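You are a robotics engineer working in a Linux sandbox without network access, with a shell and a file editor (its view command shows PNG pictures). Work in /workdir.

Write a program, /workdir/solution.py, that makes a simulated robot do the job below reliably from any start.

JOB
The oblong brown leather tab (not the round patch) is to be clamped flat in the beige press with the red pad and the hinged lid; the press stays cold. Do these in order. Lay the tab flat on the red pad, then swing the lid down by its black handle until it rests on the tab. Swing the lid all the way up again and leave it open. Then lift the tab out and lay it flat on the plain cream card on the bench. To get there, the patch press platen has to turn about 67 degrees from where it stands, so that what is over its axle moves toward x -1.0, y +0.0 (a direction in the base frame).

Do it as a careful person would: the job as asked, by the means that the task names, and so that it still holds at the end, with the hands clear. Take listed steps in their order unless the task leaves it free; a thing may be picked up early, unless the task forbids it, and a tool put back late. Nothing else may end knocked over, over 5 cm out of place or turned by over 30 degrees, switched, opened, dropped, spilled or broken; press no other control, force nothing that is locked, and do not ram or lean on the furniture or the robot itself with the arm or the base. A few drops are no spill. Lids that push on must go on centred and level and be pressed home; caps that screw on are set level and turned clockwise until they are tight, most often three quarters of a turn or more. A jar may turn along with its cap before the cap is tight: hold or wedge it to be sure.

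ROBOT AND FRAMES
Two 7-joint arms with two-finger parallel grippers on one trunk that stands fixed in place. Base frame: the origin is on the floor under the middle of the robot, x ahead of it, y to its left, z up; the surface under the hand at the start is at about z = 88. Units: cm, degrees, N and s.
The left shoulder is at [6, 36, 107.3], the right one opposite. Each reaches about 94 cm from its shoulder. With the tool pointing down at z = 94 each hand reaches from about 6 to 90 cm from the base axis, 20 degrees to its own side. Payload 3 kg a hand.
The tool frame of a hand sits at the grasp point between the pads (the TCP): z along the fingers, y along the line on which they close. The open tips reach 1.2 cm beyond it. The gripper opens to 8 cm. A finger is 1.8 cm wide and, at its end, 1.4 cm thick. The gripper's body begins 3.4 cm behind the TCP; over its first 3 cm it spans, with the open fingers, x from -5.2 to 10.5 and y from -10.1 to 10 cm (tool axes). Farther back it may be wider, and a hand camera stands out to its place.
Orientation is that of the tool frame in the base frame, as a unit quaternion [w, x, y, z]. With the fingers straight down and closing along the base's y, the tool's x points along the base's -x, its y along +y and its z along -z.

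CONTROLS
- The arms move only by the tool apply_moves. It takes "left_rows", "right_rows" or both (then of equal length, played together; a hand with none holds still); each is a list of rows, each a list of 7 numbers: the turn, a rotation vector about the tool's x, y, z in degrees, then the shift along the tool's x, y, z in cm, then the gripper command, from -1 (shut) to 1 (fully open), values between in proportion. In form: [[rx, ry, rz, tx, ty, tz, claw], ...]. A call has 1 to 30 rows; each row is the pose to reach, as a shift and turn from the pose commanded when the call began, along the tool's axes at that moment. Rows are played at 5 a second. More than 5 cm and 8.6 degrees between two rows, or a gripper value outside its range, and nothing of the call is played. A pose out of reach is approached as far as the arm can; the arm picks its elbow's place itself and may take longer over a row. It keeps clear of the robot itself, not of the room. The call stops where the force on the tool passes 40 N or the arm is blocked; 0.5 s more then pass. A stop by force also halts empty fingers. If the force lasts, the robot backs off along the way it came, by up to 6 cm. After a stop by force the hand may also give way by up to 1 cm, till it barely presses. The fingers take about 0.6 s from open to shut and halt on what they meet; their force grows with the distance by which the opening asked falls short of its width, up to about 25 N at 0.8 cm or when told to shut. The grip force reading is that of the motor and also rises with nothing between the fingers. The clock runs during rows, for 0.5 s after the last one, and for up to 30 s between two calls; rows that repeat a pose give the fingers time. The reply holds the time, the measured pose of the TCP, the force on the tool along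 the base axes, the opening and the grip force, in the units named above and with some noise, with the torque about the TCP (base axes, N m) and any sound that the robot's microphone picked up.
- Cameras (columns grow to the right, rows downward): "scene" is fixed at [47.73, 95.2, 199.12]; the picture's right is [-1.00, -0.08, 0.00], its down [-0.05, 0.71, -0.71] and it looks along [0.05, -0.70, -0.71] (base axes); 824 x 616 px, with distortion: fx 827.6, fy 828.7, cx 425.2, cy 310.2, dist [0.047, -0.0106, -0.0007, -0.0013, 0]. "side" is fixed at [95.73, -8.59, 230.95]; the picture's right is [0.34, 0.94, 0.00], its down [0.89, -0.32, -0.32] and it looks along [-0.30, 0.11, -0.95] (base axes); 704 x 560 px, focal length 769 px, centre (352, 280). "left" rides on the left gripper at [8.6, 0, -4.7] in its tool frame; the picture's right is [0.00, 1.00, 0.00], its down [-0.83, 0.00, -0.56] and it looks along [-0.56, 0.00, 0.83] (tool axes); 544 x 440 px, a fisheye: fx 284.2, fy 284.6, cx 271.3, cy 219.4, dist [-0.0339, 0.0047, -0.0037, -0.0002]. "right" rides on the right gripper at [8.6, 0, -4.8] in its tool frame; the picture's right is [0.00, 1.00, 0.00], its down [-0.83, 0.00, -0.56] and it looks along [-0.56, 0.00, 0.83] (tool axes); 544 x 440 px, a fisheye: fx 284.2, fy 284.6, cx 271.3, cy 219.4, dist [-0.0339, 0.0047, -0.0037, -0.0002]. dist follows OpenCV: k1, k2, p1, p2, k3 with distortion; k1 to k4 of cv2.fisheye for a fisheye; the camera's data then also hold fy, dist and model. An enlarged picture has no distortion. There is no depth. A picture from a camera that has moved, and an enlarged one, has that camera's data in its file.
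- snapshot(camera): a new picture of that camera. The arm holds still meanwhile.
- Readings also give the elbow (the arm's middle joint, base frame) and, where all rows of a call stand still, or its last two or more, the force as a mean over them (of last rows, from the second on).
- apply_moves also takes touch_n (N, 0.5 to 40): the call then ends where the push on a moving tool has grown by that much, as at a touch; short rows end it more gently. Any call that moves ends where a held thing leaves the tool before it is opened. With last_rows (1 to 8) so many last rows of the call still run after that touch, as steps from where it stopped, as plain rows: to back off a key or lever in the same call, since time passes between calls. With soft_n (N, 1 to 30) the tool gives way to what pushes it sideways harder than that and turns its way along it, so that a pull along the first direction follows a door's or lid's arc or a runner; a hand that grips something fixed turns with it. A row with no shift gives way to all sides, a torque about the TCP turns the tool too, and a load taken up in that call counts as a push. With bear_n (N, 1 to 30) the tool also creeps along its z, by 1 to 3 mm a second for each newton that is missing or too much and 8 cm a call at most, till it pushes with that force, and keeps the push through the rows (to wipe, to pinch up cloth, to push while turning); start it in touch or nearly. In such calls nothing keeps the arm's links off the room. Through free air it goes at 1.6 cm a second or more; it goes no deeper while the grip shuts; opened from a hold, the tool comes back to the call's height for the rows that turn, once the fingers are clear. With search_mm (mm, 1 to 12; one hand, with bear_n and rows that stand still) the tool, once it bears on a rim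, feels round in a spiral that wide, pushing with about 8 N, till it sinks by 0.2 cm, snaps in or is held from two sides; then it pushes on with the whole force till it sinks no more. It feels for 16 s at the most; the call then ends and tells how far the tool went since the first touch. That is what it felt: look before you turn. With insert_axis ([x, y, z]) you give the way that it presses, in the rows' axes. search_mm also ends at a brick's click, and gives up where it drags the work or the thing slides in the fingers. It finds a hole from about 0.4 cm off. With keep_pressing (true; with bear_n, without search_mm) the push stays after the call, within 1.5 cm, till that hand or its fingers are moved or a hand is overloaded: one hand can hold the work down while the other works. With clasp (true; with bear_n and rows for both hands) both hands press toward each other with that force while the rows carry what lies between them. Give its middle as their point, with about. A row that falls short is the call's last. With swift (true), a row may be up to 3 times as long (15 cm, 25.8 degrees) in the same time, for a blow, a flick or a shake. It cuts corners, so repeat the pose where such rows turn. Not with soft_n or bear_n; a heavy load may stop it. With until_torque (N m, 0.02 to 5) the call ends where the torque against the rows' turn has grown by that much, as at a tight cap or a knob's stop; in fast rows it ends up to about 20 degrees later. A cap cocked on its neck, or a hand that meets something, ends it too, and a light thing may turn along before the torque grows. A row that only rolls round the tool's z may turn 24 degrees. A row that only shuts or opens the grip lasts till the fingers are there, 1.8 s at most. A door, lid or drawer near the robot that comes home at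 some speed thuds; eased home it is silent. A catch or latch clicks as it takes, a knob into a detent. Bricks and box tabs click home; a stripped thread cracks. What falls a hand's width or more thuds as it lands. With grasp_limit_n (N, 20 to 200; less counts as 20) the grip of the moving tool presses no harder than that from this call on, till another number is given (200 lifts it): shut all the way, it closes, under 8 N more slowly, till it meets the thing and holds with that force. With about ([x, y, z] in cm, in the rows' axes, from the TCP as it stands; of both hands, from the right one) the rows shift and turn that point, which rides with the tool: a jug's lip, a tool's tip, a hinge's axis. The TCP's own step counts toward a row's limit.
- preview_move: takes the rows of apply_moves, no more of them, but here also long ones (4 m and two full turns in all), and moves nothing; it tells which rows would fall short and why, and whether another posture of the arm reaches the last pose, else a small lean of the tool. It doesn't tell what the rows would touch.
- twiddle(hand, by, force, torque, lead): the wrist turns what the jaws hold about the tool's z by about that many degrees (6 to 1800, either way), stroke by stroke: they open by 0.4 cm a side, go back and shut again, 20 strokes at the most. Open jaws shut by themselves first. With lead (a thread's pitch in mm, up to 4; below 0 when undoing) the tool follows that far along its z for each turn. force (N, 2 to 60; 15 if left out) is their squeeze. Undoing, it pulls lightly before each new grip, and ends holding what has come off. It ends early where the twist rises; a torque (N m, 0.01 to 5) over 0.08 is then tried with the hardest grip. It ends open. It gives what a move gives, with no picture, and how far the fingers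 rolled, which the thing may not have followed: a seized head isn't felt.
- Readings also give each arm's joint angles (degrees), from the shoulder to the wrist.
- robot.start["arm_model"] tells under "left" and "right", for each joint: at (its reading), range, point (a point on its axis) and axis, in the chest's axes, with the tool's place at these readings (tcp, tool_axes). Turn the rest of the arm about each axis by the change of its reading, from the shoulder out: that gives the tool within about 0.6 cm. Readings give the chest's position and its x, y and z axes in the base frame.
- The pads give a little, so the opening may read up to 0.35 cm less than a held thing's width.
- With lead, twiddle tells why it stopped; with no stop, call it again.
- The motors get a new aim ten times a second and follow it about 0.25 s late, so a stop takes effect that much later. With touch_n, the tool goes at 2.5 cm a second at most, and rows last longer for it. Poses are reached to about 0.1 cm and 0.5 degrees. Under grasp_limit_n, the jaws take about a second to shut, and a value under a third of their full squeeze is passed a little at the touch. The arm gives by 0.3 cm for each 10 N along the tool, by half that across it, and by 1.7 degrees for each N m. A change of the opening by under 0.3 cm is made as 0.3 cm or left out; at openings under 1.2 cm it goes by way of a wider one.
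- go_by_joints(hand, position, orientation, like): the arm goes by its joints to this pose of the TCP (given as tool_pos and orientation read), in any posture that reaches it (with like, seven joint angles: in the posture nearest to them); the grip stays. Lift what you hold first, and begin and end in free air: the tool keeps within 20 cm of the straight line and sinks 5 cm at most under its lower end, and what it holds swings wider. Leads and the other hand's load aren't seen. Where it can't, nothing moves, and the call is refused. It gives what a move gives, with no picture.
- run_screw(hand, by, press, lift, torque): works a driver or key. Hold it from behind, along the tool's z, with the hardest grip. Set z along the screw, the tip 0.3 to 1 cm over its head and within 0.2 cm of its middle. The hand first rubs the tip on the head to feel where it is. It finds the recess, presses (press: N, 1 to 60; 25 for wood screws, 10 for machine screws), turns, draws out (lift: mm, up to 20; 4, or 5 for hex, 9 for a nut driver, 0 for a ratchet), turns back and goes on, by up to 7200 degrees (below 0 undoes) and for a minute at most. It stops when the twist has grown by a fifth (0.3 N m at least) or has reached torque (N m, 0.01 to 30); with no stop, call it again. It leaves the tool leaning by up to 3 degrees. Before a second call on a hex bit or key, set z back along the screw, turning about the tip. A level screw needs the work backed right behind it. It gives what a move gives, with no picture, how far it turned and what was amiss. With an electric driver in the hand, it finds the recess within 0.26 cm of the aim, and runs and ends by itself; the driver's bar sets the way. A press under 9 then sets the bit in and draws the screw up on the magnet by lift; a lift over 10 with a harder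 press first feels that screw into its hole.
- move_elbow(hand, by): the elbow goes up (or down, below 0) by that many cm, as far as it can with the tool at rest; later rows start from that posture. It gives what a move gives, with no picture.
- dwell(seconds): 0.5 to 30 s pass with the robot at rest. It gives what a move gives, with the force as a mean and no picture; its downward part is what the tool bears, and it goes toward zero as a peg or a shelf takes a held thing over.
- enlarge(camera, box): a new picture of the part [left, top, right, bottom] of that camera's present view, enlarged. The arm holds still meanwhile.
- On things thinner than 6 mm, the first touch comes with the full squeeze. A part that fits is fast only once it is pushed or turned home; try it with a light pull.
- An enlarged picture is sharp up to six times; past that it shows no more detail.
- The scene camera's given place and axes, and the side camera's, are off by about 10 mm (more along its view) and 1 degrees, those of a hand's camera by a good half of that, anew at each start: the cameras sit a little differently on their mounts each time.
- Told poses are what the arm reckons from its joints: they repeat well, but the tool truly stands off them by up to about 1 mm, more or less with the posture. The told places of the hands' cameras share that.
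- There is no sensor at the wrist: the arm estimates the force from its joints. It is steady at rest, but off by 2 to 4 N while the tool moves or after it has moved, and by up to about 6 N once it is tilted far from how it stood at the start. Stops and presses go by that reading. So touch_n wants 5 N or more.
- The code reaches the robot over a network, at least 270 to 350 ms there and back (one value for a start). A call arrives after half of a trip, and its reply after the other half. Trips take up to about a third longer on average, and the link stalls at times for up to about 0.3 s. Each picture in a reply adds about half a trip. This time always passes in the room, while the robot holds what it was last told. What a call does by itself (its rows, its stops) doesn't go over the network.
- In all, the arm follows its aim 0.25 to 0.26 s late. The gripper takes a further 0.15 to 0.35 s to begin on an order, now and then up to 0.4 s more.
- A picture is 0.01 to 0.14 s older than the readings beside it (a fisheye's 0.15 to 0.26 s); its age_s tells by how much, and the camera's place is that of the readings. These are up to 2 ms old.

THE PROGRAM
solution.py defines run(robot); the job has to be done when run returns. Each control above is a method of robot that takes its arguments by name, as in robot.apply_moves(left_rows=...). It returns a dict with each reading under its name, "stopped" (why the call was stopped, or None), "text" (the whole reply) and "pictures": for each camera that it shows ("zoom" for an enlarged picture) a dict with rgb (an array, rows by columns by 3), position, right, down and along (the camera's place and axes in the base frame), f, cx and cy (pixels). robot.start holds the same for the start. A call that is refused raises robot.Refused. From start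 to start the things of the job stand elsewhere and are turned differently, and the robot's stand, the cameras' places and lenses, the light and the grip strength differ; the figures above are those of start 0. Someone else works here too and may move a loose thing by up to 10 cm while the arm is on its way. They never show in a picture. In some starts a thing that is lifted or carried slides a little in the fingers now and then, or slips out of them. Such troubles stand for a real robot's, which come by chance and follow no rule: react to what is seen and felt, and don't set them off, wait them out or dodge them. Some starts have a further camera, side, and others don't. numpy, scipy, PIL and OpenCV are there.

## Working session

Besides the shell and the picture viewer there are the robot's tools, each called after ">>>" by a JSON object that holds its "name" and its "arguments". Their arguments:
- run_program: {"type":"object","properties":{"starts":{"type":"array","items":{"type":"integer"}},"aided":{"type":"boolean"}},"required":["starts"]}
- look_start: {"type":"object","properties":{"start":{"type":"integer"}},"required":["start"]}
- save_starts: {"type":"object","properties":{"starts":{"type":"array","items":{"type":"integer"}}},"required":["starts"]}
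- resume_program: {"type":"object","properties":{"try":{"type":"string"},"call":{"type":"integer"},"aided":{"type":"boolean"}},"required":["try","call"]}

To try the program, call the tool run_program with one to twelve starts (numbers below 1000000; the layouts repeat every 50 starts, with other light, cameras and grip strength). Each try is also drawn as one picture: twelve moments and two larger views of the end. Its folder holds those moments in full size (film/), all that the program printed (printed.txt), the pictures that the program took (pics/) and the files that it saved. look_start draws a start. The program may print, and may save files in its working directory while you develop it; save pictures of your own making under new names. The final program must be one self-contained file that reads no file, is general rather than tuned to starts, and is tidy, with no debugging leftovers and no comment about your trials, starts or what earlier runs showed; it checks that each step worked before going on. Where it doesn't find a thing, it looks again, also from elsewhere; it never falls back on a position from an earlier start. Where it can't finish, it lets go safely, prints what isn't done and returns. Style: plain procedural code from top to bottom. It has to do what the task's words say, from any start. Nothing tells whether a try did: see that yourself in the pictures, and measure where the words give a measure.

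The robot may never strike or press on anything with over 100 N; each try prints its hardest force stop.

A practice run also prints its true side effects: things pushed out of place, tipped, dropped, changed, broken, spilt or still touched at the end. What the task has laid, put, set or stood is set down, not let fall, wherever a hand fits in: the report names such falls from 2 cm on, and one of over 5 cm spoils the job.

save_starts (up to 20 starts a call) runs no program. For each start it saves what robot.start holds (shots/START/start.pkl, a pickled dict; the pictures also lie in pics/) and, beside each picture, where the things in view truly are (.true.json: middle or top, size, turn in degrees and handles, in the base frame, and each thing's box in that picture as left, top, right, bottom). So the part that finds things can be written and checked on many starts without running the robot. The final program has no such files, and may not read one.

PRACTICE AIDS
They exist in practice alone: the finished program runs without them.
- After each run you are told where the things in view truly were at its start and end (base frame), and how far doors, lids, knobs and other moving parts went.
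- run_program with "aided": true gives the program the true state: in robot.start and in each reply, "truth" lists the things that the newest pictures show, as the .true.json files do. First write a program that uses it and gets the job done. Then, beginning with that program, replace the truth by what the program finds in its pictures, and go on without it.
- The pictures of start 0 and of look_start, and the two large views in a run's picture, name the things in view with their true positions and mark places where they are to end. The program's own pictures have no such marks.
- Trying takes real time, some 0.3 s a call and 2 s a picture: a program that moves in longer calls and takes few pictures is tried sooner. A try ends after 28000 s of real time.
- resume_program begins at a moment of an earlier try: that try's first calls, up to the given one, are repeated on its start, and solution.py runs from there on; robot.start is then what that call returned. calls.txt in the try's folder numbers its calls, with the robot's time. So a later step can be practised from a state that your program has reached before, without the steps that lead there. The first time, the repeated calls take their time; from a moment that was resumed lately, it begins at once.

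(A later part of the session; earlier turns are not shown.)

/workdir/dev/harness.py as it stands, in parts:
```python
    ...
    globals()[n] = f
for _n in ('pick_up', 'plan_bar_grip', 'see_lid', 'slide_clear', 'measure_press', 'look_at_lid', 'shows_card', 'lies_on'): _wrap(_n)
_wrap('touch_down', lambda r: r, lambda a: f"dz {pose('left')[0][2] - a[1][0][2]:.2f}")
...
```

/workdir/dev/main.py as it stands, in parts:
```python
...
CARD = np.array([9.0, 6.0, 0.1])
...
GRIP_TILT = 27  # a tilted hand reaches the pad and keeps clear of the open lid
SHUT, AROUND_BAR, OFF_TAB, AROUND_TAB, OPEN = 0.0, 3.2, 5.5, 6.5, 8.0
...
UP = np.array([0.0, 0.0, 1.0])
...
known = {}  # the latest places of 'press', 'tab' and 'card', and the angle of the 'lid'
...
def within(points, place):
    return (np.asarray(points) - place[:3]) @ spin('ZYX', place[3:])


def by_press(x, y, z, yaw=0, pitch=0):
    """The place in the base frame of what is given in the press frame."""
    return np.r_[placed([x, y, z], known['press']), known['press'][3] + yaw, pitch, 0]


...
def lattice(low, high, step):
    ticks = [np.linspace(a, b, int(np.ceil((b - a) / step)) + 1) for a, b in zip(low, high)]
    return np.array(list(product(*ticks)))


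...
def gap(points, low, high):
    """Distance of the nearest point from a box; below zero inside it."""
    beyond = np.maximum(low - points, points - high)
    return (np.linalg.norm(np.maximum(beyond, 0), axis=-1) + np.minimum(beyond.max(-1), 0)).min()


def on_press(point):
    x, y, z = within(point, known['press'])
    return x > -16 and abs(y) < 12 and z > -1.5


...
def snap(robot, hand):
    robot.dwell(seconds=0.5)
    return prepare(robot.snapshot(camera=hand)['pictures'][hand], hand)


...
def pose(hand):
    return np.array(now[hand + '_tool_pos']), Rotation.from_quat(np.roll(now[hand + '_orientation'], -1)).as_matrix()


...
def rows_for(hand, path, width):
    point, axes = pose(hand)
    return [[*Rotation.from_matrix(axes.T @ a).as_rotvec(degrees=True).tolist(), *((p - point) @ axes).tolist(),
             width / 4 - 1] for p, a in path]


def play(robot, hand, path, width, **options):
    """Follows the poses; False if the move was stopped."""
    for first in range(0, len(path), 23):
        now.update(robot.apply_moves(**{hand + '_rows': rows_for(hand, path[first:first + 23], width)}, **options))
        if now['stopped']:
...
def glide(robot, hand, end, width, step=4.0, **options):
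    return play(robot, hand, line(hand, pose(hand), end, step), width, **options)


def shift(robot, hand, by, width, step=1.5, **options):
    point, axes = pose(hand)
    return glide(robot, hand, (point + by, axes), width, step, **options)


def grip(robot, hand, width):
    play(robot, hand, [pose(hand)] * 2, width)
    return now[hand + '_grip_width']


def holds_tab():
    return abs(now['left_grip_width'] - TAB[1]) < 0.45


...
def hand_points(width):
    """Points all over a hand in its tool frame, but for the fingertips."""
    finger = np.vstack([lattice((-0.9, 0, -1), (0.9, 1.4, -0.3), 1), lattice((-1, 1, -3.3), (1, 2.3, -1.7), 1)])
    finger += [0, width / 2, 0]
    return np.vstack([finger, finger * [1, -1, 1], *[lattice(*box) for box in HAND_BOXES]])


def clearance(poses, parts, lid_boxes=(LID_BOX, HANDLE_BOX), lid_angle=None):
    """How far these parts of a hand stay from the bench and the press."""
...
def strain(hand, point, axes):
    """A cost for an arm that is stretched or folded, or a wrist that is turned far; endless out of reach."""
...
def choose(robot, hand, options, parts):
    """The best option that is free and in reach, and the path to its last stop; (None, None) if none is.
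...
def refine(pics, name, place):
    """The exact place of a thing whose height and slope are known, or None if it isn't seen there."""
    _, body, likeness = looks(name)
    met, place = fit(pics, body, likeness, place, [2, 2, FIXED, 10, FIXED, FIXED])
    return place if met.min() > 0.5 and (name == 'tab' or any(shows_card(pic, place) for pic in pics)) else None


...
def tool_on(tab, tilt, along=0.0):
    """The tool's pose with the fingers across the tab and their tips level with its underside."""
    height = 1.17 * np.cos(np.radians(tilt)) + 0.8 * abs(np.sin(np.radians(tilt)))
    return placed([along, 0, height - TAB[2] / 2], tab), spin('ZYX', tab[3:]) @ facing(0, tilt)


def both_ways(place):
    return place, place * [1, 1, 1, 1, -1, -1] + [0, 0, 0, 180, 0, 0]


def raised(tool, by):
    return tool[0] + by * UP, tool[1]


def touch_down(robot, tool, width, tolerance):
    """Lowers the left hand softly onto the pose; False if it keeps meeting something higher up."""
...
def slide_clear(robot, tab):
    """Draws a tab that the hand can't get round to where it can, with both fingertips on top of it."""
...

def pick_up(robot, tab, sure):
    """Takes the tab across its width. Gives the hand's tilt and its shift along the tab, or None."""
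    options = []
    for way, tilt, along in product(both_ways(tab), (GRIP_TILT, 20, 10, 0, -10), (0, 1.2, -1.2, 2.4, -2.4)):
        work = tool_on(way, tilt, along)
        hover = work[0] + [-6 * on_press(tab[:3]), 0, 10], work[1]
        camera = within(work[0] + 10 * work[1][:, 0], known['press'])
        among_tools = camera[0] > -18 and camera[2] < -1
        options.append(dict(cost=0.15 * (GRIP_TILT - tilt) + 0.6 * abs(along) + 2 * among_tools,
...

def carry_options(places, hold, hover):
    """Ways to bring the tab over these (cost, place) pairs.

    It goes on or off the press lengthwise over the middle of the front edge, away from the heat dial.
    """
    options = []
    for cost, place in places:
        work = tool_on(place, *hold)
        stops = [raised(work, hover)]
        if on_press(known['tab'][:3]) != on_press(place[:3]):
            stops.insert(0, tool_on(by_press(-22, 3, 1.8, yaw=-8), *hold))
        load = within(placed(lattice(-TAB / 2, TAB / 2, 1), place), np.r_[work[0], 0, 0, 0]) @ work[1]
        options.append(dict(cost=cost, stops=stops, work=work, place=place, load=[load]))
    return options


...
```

>>> {"name": "run_program", "arguments": {"starts": [4,14,30,25,26,47,28,45,49,33,41,6], "aided": true}}

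```text
start 4: the program ran to its end; ended at 327 s after 202 calls; force stops 0; side effects: none; picture: runs/016_start4/film.png
truly, at the start (base frame, cm): leather tab middle [55.3, -4.7, 88.2], turned -63.0 degrees; patch press pad top [77.0, -17.9, 93.2], turned -90.0 degrees; patch press platen middle [81.9, -17.9, 107.8], turned to 69.6 degrees (shut 0.0, open 70.0); laundry card middle [44.2, 17.4, 88.0], turned 147.0 degrees
truly, at the end (base frame, cm): leather tab middle [44.1, 17.5, 88.3], turned -32.0 degrees; patch press pad top [77.0, -17.9, 93.2], turned -90.0 degrees; patch press platen middle [82.0, -17.9, 107.8], turned to 69.9 degrees (shut 0.0, open 70.0); laundry card middle [44.2, 17.5, 88.0], turned 147.0 degrees; iron-on patch middle [50.0, -35.0, 88.1], turned 90.0 degrees
truly, parts that move: patch press platen turns from 0 (shut) to 70 (open) degrees: 69.6 at the start, 2.4 to 70 on the way, 69.9 at the end; patch press heat dial turns from 0 (shut) to 180 (open) degrees: 0 at the start, 0 to 0 on the way, 0 at the end; kitchen scale tare button slides from 0 (shut) to 2 (open) mm: -0 at the start, -0 to -0 on the way, -0 at the end; eyelet press lever turns from 0 (shut) to 28 (open) degrees: -0 at the start, -0 to -0 on the way, -0 at the end; battery tester test button slides from 0 (shut) to 3 (open) mm: -0 at the start, -0 to -0 on the way, -0 at the end; yarn winder turning plate turns from 0 (shut) to 360 (open) degrees: -0 at the start, -0 to -0 on the way, -0 at the end; yarn winder crank turns from 0 (shut) to 360 (open) degrees: -0 at the start, -0 to -0 on the way, -0 at the end
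The tab was clamped and lies on the card; the press is open.
t 326.7 picks 4 pulls 2 slides 0 lost 2 unseen 0

start 14: the program ran to its end; ended at 250 s after 156 calls; force stops 0; side effects: none; picture: runs/016_start14/film.png
truly, at the start (base frame, cm): leather tab middle [50.1, 14.8, 88.2], turned -37.0 degrees; patch press pad top [82.0, -2.8, 93.2], turned -90.0 degrees; patch press platen middle [86.9, -2.8, 107.8], turned to 69.6 degrees (shut 0.0, open 70.0); laundry card middle [60.4, 43.8, 88.0], turned -135.0 degrees
truly, at the end (base frame, cm): leather tab middle [60.4, 44.0, 88.3], turned -135.0 degrees; patch press pad top [82.0, -2.8, 93.2], turned -90.0 degrees; patch press platen middle [86.8, -2.8, 107.7], turned to 69.0 degrees (shut 0.0, open 70.0); laundry card middle [60.4, 43.8, 88.0], turned -135.0 degrees
truly, parts that move: patch press platen turns from 0 (shut) to 70 (open) degrees: 69.6 at the start, 2.5 to 70 on the way, 69 at the end; patch press heat dial turns from 0 (shut) to 180 (open) degrees: 0 at the start, 0 to 0 on the way, 0 at the end; kitchen scale tare button slides from 0 (shut) to 2 (open) mm: -0 at the start, -0 to -0 on the way, -0 at the end; eyelet press lever turns from 0 (shut) to 28 (open) degrees: -0 at the start, -0 to -0 on the way, -0 at the end; yarn winder turning plate turns from 0 (shut) to 360 (open) degrees: -0 at the start, -0 to -0 on the way, -0 at the end; battery tester test button slides from 0 (shut) to 3 (open) mm: -0 at the start, -0 to -0 on the way, -0 at the end; label printer print button slides from 0 (shut) to 3 (open) mm: -0 at the start, -0 to -0 on the way, -0 at the end; yarn winder crank turns from 0 (shut) to 360 (open) degrees: -0 at the start,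 -0 to -0 on the way, -0 at the end
The tab was clamped and lies on the card; the press is open.
t 250.1 picks 2 pulls 2 slides 0 lost 0 unseen 0

start 30: the program ran to its end; ended at 417 s after 279 calls; force stops 0; side effects: none; picture: runs/016_start30/film.png
truly, at the start (base frame, cm): leather tab middle [42.3, 18.0, 88.2], turned -90.0 degrees; patch press pad top [82.0, -2.9, 93.2], turned -90.0 degrees; patch press platen middle [86.9, -2.9, 107.8], turned to 69.6 degrees (shut 0.0, open 70.0); laundry card middle [56.2, 27.8, 88.0], turned -19.0 degrees
truly, at the end (base frame, cm): leather tab middle [56.1, 27.8, 88.3], turned 161.0 degrees; patch press pad top [82.0, -2.9, 93.2], turned -90.0 degrees; patch press platen middle [86.8, -2.9, 107.7], turned to 68.9 degrees (shut 0.0, open 70.0); laundry card middle [56.2, 27.8, 88.0], turned -19.0 degrees
truly, parts that move: patch press platen turns from 0 (shut) to 70 (open) degrees: 69.6 at the start, 2.5 to 70 on the way, 68.9 at the end; patch press heat dial turns from 0 (shut) to 180 (open) degrees: 0 at the start, 0 to 0 on the way, 0 at the end; kitchen scale tare button slides from 0 (shut) to 2 (open) mm: -0 at the start, -0 to -0 on the way, -0 at the end; eyelet press lever turns from 0 (shut) to 28 (open) degrees: -0 at the start, -0 to -0 on the way, -0 at the end; battery tester test button slides from 0 (shut) to 3 (open) mm: -0 at the start, -0 to -0 on the way, -0 at the end; yarn winder turning plate turns from 0 (shut) to 360 (open) degrees: -0 at the start, -0 to -0 on the way, -0 at the end; label printer print button slides from 0 (shut) to 3 (open) mm: -0 at the start, -0 to -0 on the way, -0 at the end; yarn winder crank turns from 0 (shut) to 360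 (open) degrees: -0 at the start, -0 to -0 on the way, -0 at the end
The tab was clamped and lies on the card; the press is open.
t 416.5 picks 6 pulls 2 slides 0 lost 3 unseen 0

start 25: the program ran to its end; ended at 246 s after 161 calls; force stops 0; side effects: none; picture: runs/016_start25/film.png
truly, at the start (base frame, cm): leather tab middle [36.3, 16.3, 88.2], turned 82.0 degrees; patch press pad top [77.0, -7.9, 93.2], turned -90.0 degrees; patch press platen middle [81.9, -7.9, 107.8], turned to 69.6 degrees (shut 0.0, open 70.0); laundry card middle [41.6, 4.2, 88.0], turned 42.0 degrees
truly, at the end (base frame, cm): leather tab middle [41.8, 4.4, 88.3], turned 42.0 degrees; patch press pad top [77.0, -7.9, 93.2], turned -90.0 degrees; patch press platen middle [82.0, -7.9, 107.8], turned to 69.9 degrees (shut 0.0, open 70.0); laundry card middle [41.6, 4.2, 88.0], turned 42.0 degrees
truly, parts that move: patch press platen turns from 0 (shut) to 70 (open) degrees: 69.6 at the start, 2.4 to 70 on the way, 69.9 at the end; patch press heat dial turns from 0 (shut) to 180 (open) degrees: 0 at the start, 0 to 0 on the way, 0 at the end; kitchen scale tare button slides from 0 (shut) to 2 (open) mm: -0 at the start, -0 to -0 on the way, -0 at the end; eyelet press lever turns from 0 (shut) to 28 (open) degrees: -0 at the start, -0 to -0 on the way, -0 at the end; yarn winder turning plate turns from 0 (shut) to 360 (open) degrees: -0 at the start, -0 to -0 on the way, -0 at the end; label printer print button slides from 0 (shut) to 3 (open) mm: -0 at the start, -0 to -0 on the way, -0 at the end; yarn winder crank turns from 0 (shut) to 360 (open) degrees: -0 at the start, -0 to -0 on the way, -0 at the end
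The tab was clamped and lies on the card; the press is open.
t 246.1 picks 2 pulls 2 slides 0 lost 0 unseen 0

start 26: the program ran to its end; ended at 312 s after 197 calls; force stops 0; side effects: none; picture: runs/016_start26/film.png
truly, at the start (base frame, cm): leather tab middle [45.1, 22.3, 88.2], turned 128.0 degrees; patch press pad top [77.0, -2.9, 93.2], turned -90.0 degrees; patch press platen middle [81.9, -2.9, 107.8], turned to 69.6 degrees (shut 0.0, open 70.0); laundry card middle [44.4, 37.8, 88.0], turned 6.0 degrees
truly, at the end (base frame, cm): leather tab middle [44.4, 37.8, 88.3], turned 7.0 degrees; patch press pad top [77.0, -2.9, 93.2], turned -90.0 degrees; patch press platen middle [82.0, -2.9, 107.8], turned to 69.9 degrees (shut 0.0, open 70.0); laundry card middle [44.4, 37.8, 88.0], turned 6.0 degrees
truly, parts that move: patch press platen turns from 0 (shut) to 70 (open) degrees: 69.6 at the start, 2.4 to 70 on the way, 69.9 at the end; patch press heat dial turns from 0 (shut) to 180 (open) degrees: 0 at the start, 0 to 0 on the way, 0 at the end; kitchen scale tare button slides from 0 (shut) to 2 (open) mm: -0 at the start, -0 to -0 on the way, -0 at the end; eyelet press lever turns from 0 (shut) to 28 (open) degrees: -0 at the start, -0 to -0 on the way, -0 at the end; yarn winder turning plate turns from 0 (shut) to 360 (open) degrees: -0 at the start, -0 to -0 on the way, -0 at the end; battery tester test button slides from 0 (shut) to 3 (open) mm: -0 at the start, -0 to -0 on the way, -0 at the end; yarn winder crank turns from 0 (shut) to 360 (open) degrees: -0 at the start, -0 to -0 on the way, -0 at the end
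The tab was clamped and lies on the card; the press is open.
t 312.1 picks 4 pulls 2 slides 0 lost 1 unseen 0

start 47: the program ran to its end; ended at 353 s after 225 calls; force stops 0; side effects: none; picture: runs/016_start47/film.png
truly, at the start (base frame, cm): leather tab middle [52.3, 5.0, 88.2], turned -41.0 degrees; patch press pad top [77.0, -7.8, 93.2], turned -90.0 degrees; patch press platen middle [81.9, -7.8, 107.8], turned to 69.6 degrees (shut 0.0, open 70.0); laundry card middle [39.1, 24.9, 88.0], turned -36.0 degrees
truly, at the end (base frame, cm): leather tab middle [39.3, 24.8, 88.3], turned 144.0 degrees; patch press pad top [77.0, -7.8, 93.2], turned -90.0 degrees; patch press platen middle [82.0, -7.8, 107.8], turned to 69.9 degrees (shut 0.0, open 70.0); laundry card middle [39.1, 24.9, 88.0], turned -36.0 degrees
truly, parts that move: patch press platen turns from 0 (shut) to 70 (open) degrees: 69.6 at the start, 2.5 to 70 on the way, 69.9 at the end; patch press heat dial turns from 0 (shut) to 180 (open) degrees: 0 at the start, 0 to 0 on the way, 0 at the end; kitchen scale tare button slides from 0 (shut) to 2 (open) mm: -0 at the start, -0 to -0 on the way, -0 at the end; eyelet press lever turns from 0 (shut) to 28 (open) degrees: -0 at the start, -0 to -0 on the way, -0 at the end; battery tester test button slides from 0 (shut) to 3 (open) mm: -0 at the start, -0 to -0 on the way, -0 at the end; yarn winder turning plate turns from 0 (shut) to 360 (open) degrees: -0 at the start, -0 to -0 on the way, -0 at the end; label printer print button slides from 0 (shut) to 3 (open) mm: -0 at the start, -0 to -0 on the way, -0 at the end; yarn winder crank turns from 0 (shut) to 360 (open) degrees: -0 at the start, -0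 to -0 on the way, -0 at the end
The tab was clamped and lies on the card; the press is open.
t 353.0 picks 5 pulls 2 slides 0 lost 3 unseen 0

start 28: the program ran to its end; ended at 299 s after 213 calls; force stops 0; side effects: none; picture: runs/016_start28/film.png
truly, at the start (base frame, cm): leather tab middle [43.0, 3.0, 88.2], turned 170.0 degrees; patch press pad top [77.0, -17.9, 93.2], turned -90.0 degrees; patch press platen middle [81.9, -17.9, 107.8], turned to 69.6 degrees (shut 0.0, open 70.0); laundry card middle [46.8, 19.4, 88.0], turned -46.0 degrees
truly, at the end (base frame, cm): leather tab middle [46.6, 19.3, 88.3], turned -46.0 degrees; patch press pad top [77.0, -17.9, 93.2], turned -90.0 degrees; patch press platen middle [82.0, -17.9, 107.8], turned to 69.9 degrees (shut 0.0, open 70.0); laundry card middle [46.8, 19.4, 88.0], turned -46.0 degrees; iron-on patch middle [50.0, -35.0, 88.1], turned 90.0 degrees
truly, parts that move: patch press platen turns from 0 (shut) to 70 (open) degrees: 69.6 at the start, 2.5 to 70 on the way, 69.9 at the end; patch press heat dial turns from 0 (shut) to 180 (open) degrees: 0 at the start, 0 to 0 on the way, 0 at the end; kitchen scale tare button slides from 0 (shut) to 2 (open) mm: -0 at the start, -0 to -0 on the way, -0 at the end; eyelet press lever turns from 0 (shut) to 28 (open) degrees: -0 at the start, -0 to -0 on the way, -0 at the end; battery tester test button slides from 0 (shut) to 3 (open) mm: -0 at the start, -0 to -0 on the way, -0 at the end; yarn winder turning plate turns from 0 (shut) to 360 (open) degrees: -0 at the start, -0 to -0 on the way, -0 at the end; yarn winder crank turns from 0 (shut) to 360 (open) degrees: -0 at the start, -0 to -0 on the way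, -0 at the end
The tab was clamped and lies on the card; the press is open.
t 299.2 picks 3 pulls 2 slides 0 lost 0 unseen 0

start 45: the program ran to its end; ended at 272 s after 179 calls; force stops 0; side effects: none; picture: runs/016_start45/film.png
truly, at the start (base frame, cm): leather tab middle [49.2, -2.1, 88.2], turned -146.0 degrees; patch press pad top [77.0, -17.9, 93.2], turned -90.0 degrees; patch press platen middle [81.9, -17.9, 107.8], turned to 69.6 degrees (shut 0.0, open 70.0); laundry card middle [53.3, 18.1, 88.0], turned 51.0 degrees
truly, at the end (base frame, cm): leather tab middle [53.2, 18.2, 88.3], turned -129.0 degrees; patch press pad top [77.0, -17.9, 93.2], turned -90.0 degrees; patch press platen middle [82.0, -17.9, 107.8], turned to 69.9 degrees (shut 0.0, open 70.0); laundry card middle [53.3, 18.1, 88.0], turned 51.0 degrees; iron-on patch middle [50.0, -35.0, 88.1], turned 90.0 degrees
truly, parts that move: patch press platen turns from 0 (shut) to 70 (open) degrees: 69.6 at the start, 2.4 to 70 on the way, 69.9 at the end; patch press heat dial turns from 0 (shut) to 180 (open) degrees: 0 at the start, 0 to 0 on the way, 0 at the end; kitchen scale tare button slides from 0 (shut) to 2 (open) mm: -0 at the start, -0 to -0 on the way, -0 at the end; eyelet press lever turns from 0 (shut) to 28 (open) degrees: -0 at the start, -0 to -0 on the way, -0 at the end; battery tester test button slides from 0 (shut) to 3 (open) mm: -0 at the start, -0 to -0 on the way, -0 at the end; label printer print button slides from 0 (shut) to 3 (open) mm: -0 at the start, -0 to -0 on the way, -0 at the end; yarn winder turning plate turns from 0 (shut) to 360 (open) degrees: -0 at the start, -0 to -0 on the way, -0 at the end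; yarn winder crank turns from 0 (shut) to 360 (open) degrees: -0 at the start, -0 to -0 on the way, -0 at the end
The tab was clamped and lies on the card; the press is open.
t 271.9 picks 3 pulls 2 slides 0 lost 1 unseen 0

start 49: the program ran to its end; ended at 245 s after 157 calls; force stops 0; side effects: none; picture: runs/016_start49/film.png
truly, at the start (base frame, cm): leather tab middle [48.4, -3.6, 88.2], turned 178.0 degrees; patch press pad top [77.0, -17.9, 93.2], turned -90.0 degrees; patch press platen middle [81.9, -17.9, 107.8], turned to 69.6 degrees (shut 0.0, open 70.0); laundry card middle [57.2, 16.7, 88.0], turned -65.0 degrees
truly, at the end (base frame, cm): leather tab middle [57.1, 16.8, 88.3], turned -65.0 degrees; patch press pad top [77.0, -17.9, 93.2], turned -90.0 degrees; patch press platen middle [82.0, -17.9, 107.8], turned to 69.9 degrees (shut 0.0, open 70.0); laundry card middle [57.2, 16.7, 88.0], turned -65.0 degrees; iron-on patch middle [50.0, -35.0, 88.1], turned 90.0 degrees
truly, parts that move: patch press platen turns from 0 (shut) to 70 (open) degrees: 69.6 at the start, 2.5 to 70 on the way, 69.9 at the end; patch press heat dial turns from 0 (shut) to 180 (open) degrees: 0 at the start, 0 to 0 on the way, 0 at the end; kitchen scale tare button slides from 0 (shut) to 2 (open) mm: -0 at the start, -0 to -0 on the way, -0 at the end; eyelet press lever turns from 0 (shut) to 28 (open) degrees: -0 at the start, -0 to -0 on the way, -0 at the end; battery tester test button slides from 0 (shut) to 3 (open) mm: -0 at the start, -0 to -0 on the way, -0 at the end; label printer print button slides from 0 (shut) to 3 (open) mm: -0 at the start, -0 to -0 on the way, -0 at the end; yarn winder turning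 plate turns from 0 (shut) to 360 (open) degrees: -0 at the start, -0 to -0 on the way, -0 at the end; yarn winder crank turns from 0 (shut) to 360 (open) degrees: -0 at the start, -0 to -0 on the way, -0 at the end
The tab was clamped and lies on the card; the press is open.
t 244.8 picks 2 pulls 2 slides 0 lost 0 unseen 0

start 33: the program ran to its end; ended at 256 s after 158 calls; force stops 0; side effects: none; picture: runs/016_start33/film.png
truly, at the start (base frame, cm): leather tab middle [58.4, 19.9, 88.2], turned 43.0 degrees; patch press pad top [77.0, -7.9, 93.2], turned -90.0 degrees; patch press platen middle [81.9, -7.9, 107.8], turned to 69.6 degrees (shut 0.0, open 70.0); laundry card middle [44.7, 8.1, 88.0], turned 103.0 degrees
truly, at the end (base frame, cm): leather tab middle [44.6, 8.3, 88.3], turned 103.0 degrees; patch press pad top [77.0, -7.9, 93.2], turned -90.0 degrees; patch press platen middle [82.0, -7.9, 107.8], turned to 69.9 degrees (shut 0.0, open 70.0); laundry card middle [44.7, 8.1, 88.0], turned 103.0 degrees
truly, parts that move: patch press platen turns from 0 (shut) to 70 (open) degrees: 69.6 at the start, 2.4 to 70 on the way, 69.9 at the end; patch press heat dial turns from 0 (shut) to 180 (open) degrees: 0 at the start, 0 to 0 on the way, 0 at the end; kitchen scale tare button slides from 0 (shut) to 2 (open) mm: -0 at the start, -0 to -0 on the way, -0 at the end; eyelet press lever turns from 0 (shut) to 28 (open) degrees: -0 at the start, -0 to -0 on the way, -0 at the end; battery tester test button slides from 0 (shut) to 3 (open) mm: -0 at the start, -0 to -0 on the way, -0 at the end; label printer print button slides from 0 (shut) to 3 (open) mm: -0 at the start, -0 to -0 on the way, -0 at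 the end; yarn winder turning plate turns from 0 (shut) to 360 (open) degrees: -0 at the start, -0 to -0 on the way, -0 at the end; yarn winder crank turns from 0 (shut) to 360 (open) degrees: -0 at the start, -0 to -0 on the way, -0 at the end
The tab was clamped and lies on the card; the press is open.
t 255.5 picks 2 pulls 2 slides 0 lost 0 unseen 0

start 41: the program ran to its end; ended at 285 s after 175 calls; force stops 0; side effects: none; picture: runs/016_start41/film.png
truly, at the start (base frame, cm): leather tab middle [46.7, 0.6, 88.2], turned -72.0 degrees; patch press pad top [82.0, -7.9, 93.2], turned -90.0 degrees; patch press platen middle [86.9, -7.9, 107.8], turned to 69.6 degrees (shut 0.0, open 70.0); laundry card middle [64.8, 16.2, 88.0], turned -179.0 degrees
truly, at the end (base frame, cm): leather tab middle [64.6, 16.1, 88.3], turned 1.0 degrees; patch press pad top [82.0, -7.9, 93.2], turned -90.0 degrees; patch press platen middle [86.9, -7.9, 107.8], turned to 69.8 degrees (shut 0.0, open 70.0); laundry card middle [64.8, 16.2, 88.0], turned -180.0 degrees
truly, parts that move: patch press platen turns from 0 (shut) to 70 (open) degrees: 69.6 at the start, 2.4 to 69.9 on the way, 69.8 at the end; patch press heat dial turns from 0 (shut) to 180 (open) degrees: 0 at the start, 0 to 0 on the way, 0 at the end; kitchen scale tare button slides from 0 (shut) to 2 (open) mm: -0 at the start, -0 to -0 on the way, -0 at the end; eyelet press lever turns from 0 (shut) to 28 (open) degrees: -0 at the start, -0 to -0 on the way, -0 at the end; label printer print button slides from 0 (shut) to 3 (open) mm: -0 at the start, -0 to -0 on the way, -0 at the end; battery tester test button slides from 0 (shut) to 3 (open) mm: -0 at the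 start, -0 to -0 on the way, -0 at the end; yarn winder turning plate turns from 0 (shut) to 360 (open) degrees: -0 at the start, -0 to -0 on the way, -0 at the end; yarn winder crank turns from 0 (shut) to 360 (open) degrees: -0 at the start, -0 to -0 on the way, -0 at the end
The tab was clamped and lies on the card; the press is open.
t 284.5 picks 3 pulls 2 slides 0 lost 0 unseen 0

start 6: the program ran to its end; ended at 276 s after 180 calls; force stops 0; side effects: none; picture: runs/016_start6/film.png
truly, at the start (base frame, cm): leather tab middle [50.7, -9.3, 88.2], turned -92.0 degrees; patch press pad top [77.0, -7.8, 93.2], turned -90.0 degrees; patch press platen middle [81.9, -7.8, 107.8], turned to 69.6 degrees (shut 0.0, open 70.0); laundry card middle [52.6, 20.5, 88.0], turned 80.0 degrees
truly, at the end (base frame, cm): leather tab middle [52.6, 20.6, 88.3], turned -100.0 degrees; patch press pad top [77.0, -7.8, 93.2], turned -90.0 degrees; patch press platen middle [82.0, -7.8, 107.8], turned to 69.9 degrees (shut 0.0, open 70.0); laundry card middle [52.6, 20.5, 88.0], turned 80.0 degrees
truly, parts that move: patch press platen turns from 0 (shut) to 70 (open) degrees: 69.6 at the start, 2.4 to 70 on the way, 69.9 at the end; patch press heat dial turns from 0 (shut) to 180 (open) degrees: 0 at the start, 0 to 0 on the way, 0 at the end; kitchen scale tare button slides from 0 (shut) to 2 (open) mm: -0 at the start, -0 to -0 on the way, -0 at the end; eyelet press lever turns from 0 (shut) to 28 (open) degrees: -0 at the start, -0 to -0 on the way, -0 at the end; battery tester test button slides from 0 (shut) to 3 (open) mm: -0 at the start, -0 to -0 on the way, -0 at the end; yarn winder turning plate turns from 0 (shut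) to 360 (open) degrees: -0 at the start, -0 to -0 on the way, -0 at the end; label printer print button slides from 0 (shut) to 3 (open) mm: -0 at the start, -0 to -0 on the way, -0 at the end; yarn winder crank turns from 0 (shut) to 360 (open) degrees: -0 at the start, -0 to -0 on the way, -0 at the end
The tab was clamped and lies on the card; the press is open.
t 276.1 picks 3 pulls 2 slides 0 lost 0 unseen 0
```

```bash
cd /workdir && cat > dev/audit.py <<'E'
import sys,glob,re
import numpy as np
for d in sorted(sum([glob.glob('runs/'+p+'*') for p in sys.argv[1:]],[])):
    try:L=open(d+'/log.txt').read().split('\n')
    except Exception:continue
    out=[];fl=fr=0
    for l in L:
        m=re.match(r'\s+#(\d+) t\S+ (\w) n\d+ (T?) \[.*?\] e(\S+) F \[(.*?)\]',l)
        if m:
            F=np.linalg.norm([float(x) for x in m[5].split(',')])
            if m[2]=='l':
                fl=max(fl,F)
                if F>9:out.append(f'F{F:.0f}@{m[1]}')
            else:fr=max(fr,F)
            if float(m[4])>.6 and not m[3] and 'left the tool' not in l:out.append(f'{m[2]}e{m[4]}@{m[1]}')
            if 'left the tool' in l:out.append('LOST@'+m[1])
            last=m[1]
        elif l.startswith('pick_up'):out.append('pick'+l.split('->')[1].rsplit(' (',1)[0].replace(' ','').replace('None','NONE@'+last))
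        elif l.startswith('put_down'):out.append(l.split()[1]+('+' if 'True' in l else '-'))
        elif l.startswith('lies_on') and 'False' in l:out.append('NOTLIE@'+last)
        elif l.startswith('touch_down') and 'False' in l:out.append('TD'+l.split()[2]+'@'+last)
        elif l.startswith('pull_lid'):out.append('pull'+('+' if 'True' in l else '-'))
        elif l.startswith('slide_clear'):out.append('SLIDE@'+last)
        elif l.startswith('look_closely') and 'None' in l:out.append('UNSEEN@'+last)
        elif l.startswith('see_lid') and 'None' in l:out.append('NOLID@'+last)
        elif 'preview:' in l:out.append('pv')
    print(d[5:],f'Fl{fl:.0f} Fr{fr:.0f}',' '.join(out))
E
python3 dev/audit.py 016
```

```text
016_start14 Fl5 Fr14 pick(27,0) pad+ re0.80@88 pull+ pull+ pick(27,0) card+
016_start25 Fl5 Fr12 pick(27,0) pad+ re0.79@91 pull+ pull+ pick(27,0) card+
016_start26 Fl8 Fr13 pick(27,0) pad+ pull+ pull+ pick(27,0) LOST@134 card- pickNONE@155 pick(27,0) card+
016_start28 Fl3 Fr16 pick(27,0) pv pv pv pv pv pv pv pv pv pv pv pv pv pv pv pv pv pv pv pv pv pv pv pad- pick(27,0) pad+ re0.73@145 pull+ pull+ pick(27,0) card+
016_start30 Fl5 Fr12 pick(27,0) LOST@64 pad- pick(20,0) pv pv pv pv pv pv pv pv pv pv pv pv pv pv pv pv pv pv pv pv pv pv pv pad- pick(27,0) LOST@143 pad- pick(27,0) LOST@165 pad- pick(27,0) pad+ re0.77@211 pull+ pull+ pick(27,0) card+
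016_start33 Fl3 Fr11 pick(27,0) pad+ pull+ pull+ pick(27,0) card+
016_start4 Fl3 Fr15 pick(27,0) LOST@64 pad- pick(27,0) pad+ pull+ pull+ pick(27,0) LOST@157 card- pick(27,0) card+
016_start41 Fl4 Fr11 pickNONE@63 pick(27,0) pad+ re0.81@107 pull+ pull+ pick(27,0) card+
016_start45 Fl4 Fr13 pick(27,0) LOST@66 pad- pick(27,0) pad+ re0.66@111 pull+ pull+ pick(27,0) card+
016_start47 Fl4 Fr13 pick(27,0) LOST@64 pad- pick(27,0) pad+ re0.62@111 pull+ pull+ pick(27,0) LOST@157 card- pick(27,0) LOST@179 card- pick(27,0) card+
016_start49 Fl5 Fr14 pick(27,0) pad+ pull+ pull+ pick(27,0) card+
016_start6 Fl4 Fr13 pick(27,0) pad+ re0.69@88 pull+ pull+ TD0.91@137 pickNONE@138 pick(27,0) card+
```

```bash
cd /workdir && cat > dev/at.sh <<'E'
#!/bin/bash
# at.sh run call before after
grep -v -E '^(search)' runs/$1/log.txt | sed 's/ | tab/|/; s/ card \[.*//; s/ommanded pose now lies on the row.s line/STOP/; s/e held thing left the tool; the commande/LOST/; s/array//g' | grep -m1 -B$3 -A$4 -E "#$2 " | cut -c1-${5:-165}
E
chmod +x dev/at.sh; echo 28; grep -m3 preview runs/016_start28/log.txt | cut -c1-300; dev/at.sh 016_start28 60 3 6;echo 41; dev/at.sh 016_start41 63 14 3; echo 6; dev/at.sh 016_start6 137 16 4; echo 26; dev/at.sh 016_start26 155 14 2
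```

```text
28
   preview: left hand would fall short: row 23, 24, 25, 26, 27, 28, 29, 30 (row 23: the arm is stretched; short by 1.1 cm and 151.0 degrees; another posture of the arm reaches the last pose)
   preview: left hand would fall short: row 23, 24, 25, 26, 27, 28, 29, 30 (row 23: the arm is stretched; short by 1.1 cm and 151.0 degrees; another posture of the arm reaches the last pose)
   preview: left hand would fall short: row 23, 24 (row 23: the arm is stretched; short by 1.1 cm and 151.0 degrees; another posture of the arm reaches the last pose)
fit  -> (([0.98]), ([ 43.06,   3.11,  88.21, 170.02,   0.  ,  -0.  ])) (0.0s)
   #57 t77.2 l n4  [43.0, 3.14, 91.86] e0.07 F [0.1, 0.9, 1.9] w 6.49 q [25, 17, 13, 119, 9, 69, -156] | [43.0, 3.0, 88.2] y170.0 t0 lid 69.6
   #58 t78.4 l n2  [43.09, 3.14, 90.27] e0.04 F [-0.5, -0.7, 1.2] w 6.49 q [25, 18, 13, 119, 9, 67, -157] | [43.0, 3.0, 88.2] y170.0 t0 lid 69.6
   #60 t82.9 l n13 T [43.12, 3.12, 89.48] e0.42 F [-0.1, -0.2, 2.8] w 6.49 q [25, 19, 13, 119, 9, 67, -158] STOP| [43.0, 3.0, 88.2] y170.0 t0 lid 69.6
touch_down dz 0.11 -> True (0.0s)
   #61 t85.1 l n2  [43.12, 3.12, 89.48] e0.00 F [0.1, -0.4, 2.3] w 3.88 q [25, 19, 13, 119, 9, 67, -158] | [43.0, 3.1, 88.3] y170.0 t0 lid 69.6
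   #62 t86.1 l n1  [43.07, 3.13, 90.94] e0.06 F [0.2, -0.3, 1.8] w 3.88 q [25, 18, 13, 119, 9, 68, -157] | [42.9, 3.1, 89.7] y170.0 t0 lid 69.6
pick_up  -> (27, 0) (0.2s)
   preview: left hand would fall short: row 23, 24, 25, 26, 27, 28, 29, 30 (row 23: the arm is stretched; short by 1.1 cm and 151.0 degrees; another posture of the a
   preview: left hand would fall short: row 23, 24, 25, 26, 27, 28, 29, 30 (row 23: the arm is stretched; short by 1.1 cm and 151.0 degrees; another posture of the a
41
fit  -> (([1., 1.]), ([ 46.66,   0.62,  87.9 , 108.27,   1.22,  -1.5 ])) (0.0s)
fit  -> (([1., 1.]), ([ 46.7 ,   0.66,  88.18, 108.27,  -0.  ,  -0.  ])) (0.0s)
look_closely tab -> [ 46.7    0.66  88.18 108.27  -0.    -0.  ] (0.9s)
locate tab -> [ 46.7    0.66  88.18 108.27  -0.    -0.  ] (1.9s)
choose  -> (([46.7,  0.7, 89.3]), ([-72.,  27.,   0.]), (27, 0), 18) (0.1s)
   #54 t79.0 l n18  [46.73, 0.75, 99.32] e0.10 F [-0.9, -1.6, -1.5] w 6.51 q [-4, -3, 45, 140, 40, 24, -65] | [46.7, 0.6, 88.2] y-72.0 t0 lid 69.6
   #56 snap 12
fit  -> (([1.]), ([ 46.57,   0.71,  88.18, 288.34,   0.  ,   0.  ])) (0.0s)
   #57 t82.5 l n4  [46.54, 0.59, 91.76] e0.15 F [-1.3, -1.1, 1.1] w 6.51 q [-7, 12, 50, 142, 36, 8, -67] | [46.9, -5.5, 88.3] y-73.0 t0 lid 69.6
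   #58 t83.8 l n2  [46.58, 0.72, 90.26] e0.03 F [-1.5, -0.9, -0.1] w 6.51 q [-6, 15, 49, 142, 35, 6, -67] | [46.9, -6.6, 88.2] y-72.0 t0 lid 69.6
   #60 t88.4 l n13 T [46.62, 0.73, 89.5] e0.47 F [-0.4, 0.0, -1.3] w 6.51 q [-4, 16, 47, 142, 34, 5, -66] STOP| [46.9, -6.6, 88.2] y-72.0 t0 lid 69.6
touch_down dz 0.16 -> True (0.0s)
   #61 t90.7 l n2  [46.62, 0.72, 89.5] e0.01 F [-0.3, -0.2, -1.7] w 0.0 q [-4, 16, 47, 142, 34, 5, -66] | [46.9, -6.6, 88.2] y-72.0 t0 lid 69.6
   #62 t92.5 l n2  [46.62, 0.72, 89.5] e0.00 F [-0.3, -0.2, -1.6] w 6.47 q [-4, 16, 47, 142, 34, 5, -66] | [46.9, -6.6, 88.2] y-72.0 t0 lid 69.6
   #63 t93.7 l n2  [46.61, 0.77, 92.43] e0.09 F [-0.8, -1.1, -3.0] w 6.47 q [-7, 10, 49, 142, 36, 10, -66] | [46.9, -6.6, 88.2] y-72.0 t0 lid 69.6
pick_up  -> None (0.2s)
choose  -> (([ 46.8,  -1. , 104. ]), ([-86.,  -2.,   0.]), '', 6) (0.2s)
   #65 t96.3 l n6  [46.74, -0.96, 104.05] e0.08 F [-0.1, -1.2, -1.4] w 7.98 q [2, 4, 41, 119, -4, 59, -41] | [46.9, -6.6, 88.2] y-72.0 t0 lid 69.6
6
   #122 snap 20
fit  -> (([1., 1.]), ([ 75.63,  -8.13,  93.53, 159.55,  -0.86,  -6.5 ])) (0.1s)
fit  -> (([0.99, 0.88]), ([ 75.68,  -8.13,  93.47, 160.1 ,  -0.  ,  -0.  ])) (0.0s)
look_closely tab -> [ 75.68  -8.13  93.47 160.1   -0.    -0.  ] (0.7s)
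locate tab -> [ 75.68  -8.13  93.47 160.1   -0.    -0.  ] (0.7s)
choose  -> (([75.7, -8.1, 94.6]), ([-20.,  27.,   0.]), (27, 0), 6) (0.0s)
   #124 t195.2 l n6  [69.75, -7.98, 104.56] e0.18 F [-2.0, 0.1, -1.4] w 6.47 q [36, 30, 0, 89, -12, 36, 24] | [75.8, -8.0, 93.4] y-20.0 t0 lid 70.0
   #126 snap 21
fit  -> (([1.]), ([ 75.67,  -8.13,  93.47, 340.18,   0.  ,   0.  ])) (0.0s)
   #127 t198.8 l n5  [75.59, -8.11, 97.1] e0.09 F [-0.1, 0.7, -0.7] w 6.47 q [33, 45, 0, 75, -10, 34, 20] | [76.2, -3.0, 93.4] y-20.0 t0 lid 70.0
   #128 t200.7 l n2  [75.67, -8.25, 95.5] e0.12 F [0.7, 0.9, -0.6] w 6.47 q [33, 46, 0, 76, -11, 32, 21] | [76.2, -3.0, 93.4] y-20.0 t0 lid 70.0
   #130 t204.3 l n12 T [75.68, -8.21, 95.21] e0.88 F [-0.5, 0.7, 0.8] w 6.47 q [33, 46, 0, 76, -11, 32, 21] STOP| [76.2, -3.0, 93.4] y-20.0 t0 lid 70.0
   #131 t205.3 l n1  [75.67, -8.2, 95.52] e0.02 F [-1.1, 0.8, -0.7] w 6.47 q [33, 46, 0, 76, -11, 32, 20] | [76.2, -3.0, 93.4] y-20.0 t0 lid 70.0
   #133 t208.8 l n12 T [75.68, -8.14, 95.19] e0.86 F [0.1, 0.8, 0.4] w 6.47 q [33, 46, 0, 76, -11, 32, 20] STOP| [76.2, -3.0, 93.4] y-20.0 t0 lid 69.9
   #134 t209.8 l n1  [75.69, -8.16, 95.5] e0.02 F [-0.2, 0.6, -1.2] w 6.47 q [33, 46, 0, 76, -11, 32, 20] | [76.2, -3.0, 93.4] y-20.0 t0 lid 69.9
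   #136 t213.3 l n12 T [75.68, -8.11, 95.17] e0.84 F [0.0, 0.4, 1.5] w 6.47 q [33, 46, -1, 76, -11, 32, 21] STOP| [76.2, -3.0, 93.4] y-20.0 t0 lid 69.9
   #137 t214.3 l n1  [75.66, -8.13, 95.54] e0.08 F [0.2, 1.1, -1.1] w 6.47 q [33, 46, 0, 76, -11, 33, 21] | [76.2, -3.0, 93.4] y-20.0 t0 lid 69.9
touch_down dz 0.91 -> False (0.0s)
   #138 t215.5 l n2  [75.64, -8.15, 98.43] e0.11 F [0.8, 0.0, -2.0] w 6.47 q [33, 44, 0, 75, -10, 35, 20] | [76.2, -3.0, 93.4] y-20.0 t0 lid 69.9
pick_up  -> None (0.1s)
choose  -> (([ 70.2,  -4.6, 108. ]), ([-32.,  28.,   0.]), '', 3) (0.0s)
26
fit  -> (([1., 1.]), ([50.29, 16.89, 88.24, 97.9 , -1.49, -2.64])) (0.1s)
fit  -> (([1., 1.]), ([50.29, 16.95, 88.37, 98.03, -0.  , -0.  ])) (0.0s)
look_closely tab -> [50.29 16.95 88.37 98.03 -0.   -0.  ] (0.8s)
locate tab -> [50.29 16.95 88.37 98.03 -0.   -0.  ] (0.8s)
choose  -> (([50.3, 16.9, 89.5]), ([-82.,  27.,   0.]), (27, 0), 14) (0.1s)
   #146 t232.5 l n14  [50.36, 16.96, 99.54] e0.07 F [-1.3, -0.6, 0.8] w 6.47 q [12, -9, 7, 144, 41, 39, -95] | [50.3, 17.0, 88.2] y98.0 t0 lid 69.9
   #148 snap 24
fit  -> (([1.]), ([ 50.23,  17.09,  88.37, 278.01,   0.  ,  -0.  ])) (0.0s)
   #149 t236.1 l n4  [50.22, 17.05, 92.07] e0.06 F [-2.2, 0.0, 1.6] w 6.47 q [13, 1, 7, 145, 51, 30, -105] | [50.7, 24.1, 88.2] y99.0 t0 lid 69.9
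   #150 t237.3 l n2  [50.23, 17.06, 90.4] e0.03 F [-1.4, -1.2, 1.5] w 6.47 q [13, 4, 8, 145, 54, 29, -108] | [50.8, 24.7, 88.2] y99.0 t0 lid 69.9
   #152 t241.6 l n12 T [50.23, 17.08, 89.53] e0.31 F [-2.3, 0.9, 1.1] w 6.47 q [13, 5, 8, 144, 55, 29, -110] STOP| [50.8, 24.7, 88.2] y99.0 t0 lid 69.9
touch_down dz 0.01 -> True (0.0s)
   #153 t243.3 l n2  [50.23, 17.08, 89.53] e0.00 F [-2.3, 0.9, 1.1] w 0.0 q [13, 5, 8, 144, 55, 29, -110] | [50.8, 24.7, 88.2] y99.0 t0 lid 69.9
   #154 t245.2 l n2  [50.23, 17.08, 89.53] e0.00 F [-2.3, 0.9, 1.1] w 6.47 q [13, 5, 8, 144, 55, 29, -110] | [50.8, 24.7, 88.2] y99.0 t0 lid 69.9
   #155 t246.6 l n2  [50.22, 17.12, 92.54] e0.04 F [-2.2, -0.1, 0.2] w 6.47 q [13, 0, 7, 145, 51, 32, -105] | [50.8, 24.7, 88.2] y99.0 t0 lid 69.9
pick_up  -> None (0.2s)
choose  -> (([ 50.9,  15.4, 104.2]), ([-68.,  -2.,   0.]), '', 6) (0.2s)
```

```bash
cd /workdir && python3 - <<'E'
s=open('dev/main.py').read()
def rep(old,new):
    global s
    assert s.count(old)==1,(s.count(old),old)
    s=s.replace(old,new)
rep('''    point, axes = pose(hand)
    return [[*Rotation.from_matrix(axes.T @ a).as_rotvec(degrees=True).tolist(), *((p - point) @ axes).tolist(),
             width / 4 - 1] for p, a in path]
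''','''    point, axes = pose(hand)
    rows = []
    for p, a in path:
        turn = Rotation.from_matrix(axes.T @ a).as_rotvec(degrees=True)
        if rows and np.linalg.norm(turn - rows[-1][:3]) > 180:  # the same way round, past half a turn
            turn *= 1 - 360 / np.linalg.norm(turn)
        rows.append([*turn.tolist(), *((p - point) @ axes).tolist(), width / 4 - 1])
    return rows
''')
a=s.index('def pick_up(');b=s.index('def carry_options(')
s=s[:a]+'''def grips(tab):
    """Ways to take the tab across its width. The 'hold' is the hand's tilt and its shift along the tab."""
    options = []
    for way, tilt, along in product(both_ways(tab), (GRIP_TILT, 20, 10, 0, -10), (0, 1.2, -1.2, 2.4, -2.4)):
        work = tool_on(way, tilt, along)
        hover = work[0] + [-6 * on_press(tab[:3]), 0, 10], work[1]
        camera = within(work[0] + 10 * work[1][:, 0], known['press'])
        among_tools = camera[0] > -18 and camera[2] < -1
        options.append(dict(cost=0.15 * (GRIP_TILT - tilt) + 0.6 * abs(along) + 2 * among_tools,
                            stops=[hover], work=work, way=way, hold=(tilt, along)))
    return options


def close_in(robot, tab, hold, sure):
    """Brings the open fingers down round the tab, looking twice on the way; False if it isn't there."""
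    for _ in range(2):
        seen = refine([snap(robot, 'left')], 'tab', tab)
        if seen is not None and np.linalg.norm(seen[:3] - tab[:3]) < 0.8:
            tab = seen
        elif not sure:
            return False
        if not glide(robot, 'left', raised(tool_on(tab, *hold), 2.5), AROUND_TAB, step=2):
            return False
    return touch_down(robot, tool_on(tab, *hold), AROUND_TAB, 0.4)


def pick_up(robot, tab, sure):
    """Takes the tab and gives the hold, or None. Where its place is sure, a poor last look doesn't stop it."""
    option, path = choose(robot, 'left', grips(tab), hand_points(AROUND_TAB))
    if option is None:
        slide_clear(robot, tab)
        return None
    if play(robot, 'left', path, AROUND_TAB) and close_in(robot, option['way'], option['hold'], sure):
        point, axes = pose('left')
        tips = point + lattice((0, -4.6, 1), (0, 4.6, 1), 0.5) @ axes.T
        if gap(within(tips, known['card']), -CARD / 2, CARD / 2) < 1.5:  # the jaws must pass over the card
            shift(robot, 'left', 0.2 * UP, AROUND_TAB)
        grip(robot, 'left', SHUT)
        if holds_tab():
            shift(robot, 'left', 1.5 * UP, SHUT)
            return option['hold']
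        grip(robot, 'left', AROUND_TAB)
    shift(robot, 'left', [-2, 0, 3], AROUND_TAB)
    return None


'''+s[b:]
open('dev/main.py','w').write(s)
h=open('dev/harness.py').read()
h=h.replace("'shows_card', 'lies_on'):","'shows_card', 'lies_on', 'close_in'):")
open('dev/harness.py','w').write(h)
E
cat > dev/t_scan.py <<'E'
import sys;sys.path.insert(0,'dev')
import numpy as np, main as M
from main import *
from multiprocessing import Pool
class Stop(Exception):pass
def ok(options,parts):
    best=None
    for o in options:
        c=o['cost']+max(strain('left',*s) for s in [*o['stops'],o['work']])
        if np.isfinite(c) and min(clearance(o['stops'][-1:],parts),clearance([o['work']],parts))>.5:
            if best is None or c<best[0]:best=(c,o)
    return best
def f(a):
    px,py,x,y,z,yaw=a
    known.update(press=np.array([px,py,93.2,0,0,0.]),lid=70,card=np.array([50,40,88.05,0,0,0.]))
    tab=by_press(x,y,z,yaw)
    if ok(grips(tab),hand_points(AROUND_TAB)):return 'G'
    res=[]
    def ch(robot,hand,options,parts):res.append(ok(options,parts));raise Stop
    M.choose=ch
    try:slide_clear(None,tab)
    except Stop:pass
    return 's' if res[0] else '#'
if __name__=='__main__':
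  with Pool() as P:
    for px,py in((77,2.1),(77,-17.9),(82,-2.9),(82,-12.9)):
        print(px,py,'  yaw -50, -20, 10, 50, 90; columns y=+7..-7')
        for x in(6,4,2,0,-2,-4,-7):
            print(f'{x:3d}',' '.join(''.join(P.map(f,[(px,py,x,y,.25,yaw) for y in(7,4.5,2,0,-2,-4.5,-7)])) for yaw in(-50,-20,10,50,90)))
E
nproc; time python3 dev/t_scan.py
```

```text
2
77 2.1   yaw -50, -20, 10, 50, 90; columns y=+7..-7
  6 ####### ####### ####### ####### #######
  4 ####### ####### GGGG##G ####### #######
  2 GG##### GGGGGGG GGGGGGG ####### #######
  0 GGGs### GGGGGGG GGGGGGG ssssGGs sssss##
 -2 GGGGGGG GGGGGGG GGGGGGG sssGGGG Gssssss
 -4 GGGGGGG GGGGGGG GGGGGGG GGGGGGG Gssssss
 -7 GGGGGGG GGGGGGG GGGGGGG GGGGGGG GGGGGGG
77 -17.9   yaw -50, -20, 10, 50, 90; columns y=+7..-7
  6 ####### ####### ####### ####### #######
  4 ####### ####### ####### ####### #######
  2 GG##### GGGG### G###### ####### #######
  0 GGG#### GGGGG## GGs#### ss##### ss#####
 -2 GGGGGG# GGGGGG# GGGs### sss#### Gsss###
 -4 GGGGGG# GGGGGG# GGGGs## sssss## Gssss##
 -7 GGGGGsG GGGGGGG GGGGGGs Gssssss GGGGGG#
82 -2.9   yaw -50, -20, 10, 50, 90; columns y=+7..-7
  6 ####### ####### ####### ####### #######
  4 ####### ####### GGGG### ####### #######
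  2 GG##### GGGGGGG GGGG### ####### #######
  0 GGGs### GGGGGGG GGGGG## ssssss# sssss##
 -2 GGGGGGG GGGGGGG GGGGGGG ssssss# Gssssss
 -4 GGGGGGG GGGGGGG GGGGGGG GGGssss Gssssss
 -7 GGGGGGG GGGGGGG GGGGGGG GGGGGss GGGGGGG
82 -12.9   yaw -50, -20, 10, 50, 90; columns y=+7..-7
  6 ####### ####### ####### ####### #######
  4 ####### ####### ####### ####### #######
  2 GG##### GG##### G###### ####### #######
  0 GGG#### GGGG### GG##### ss##### s######
 -2 GGGGG## GGGGG## GGG#### sss#### Gss####
 -4 GGGGGG# GGGGGG# GGGGs## sssss## Gssss##
 -7 GGGGGs# GGGGGGG GGGGGG# Gsssss# GGGGGs#
real	0m15.092s
user	0m27.262s
sys	0m0.175s
```

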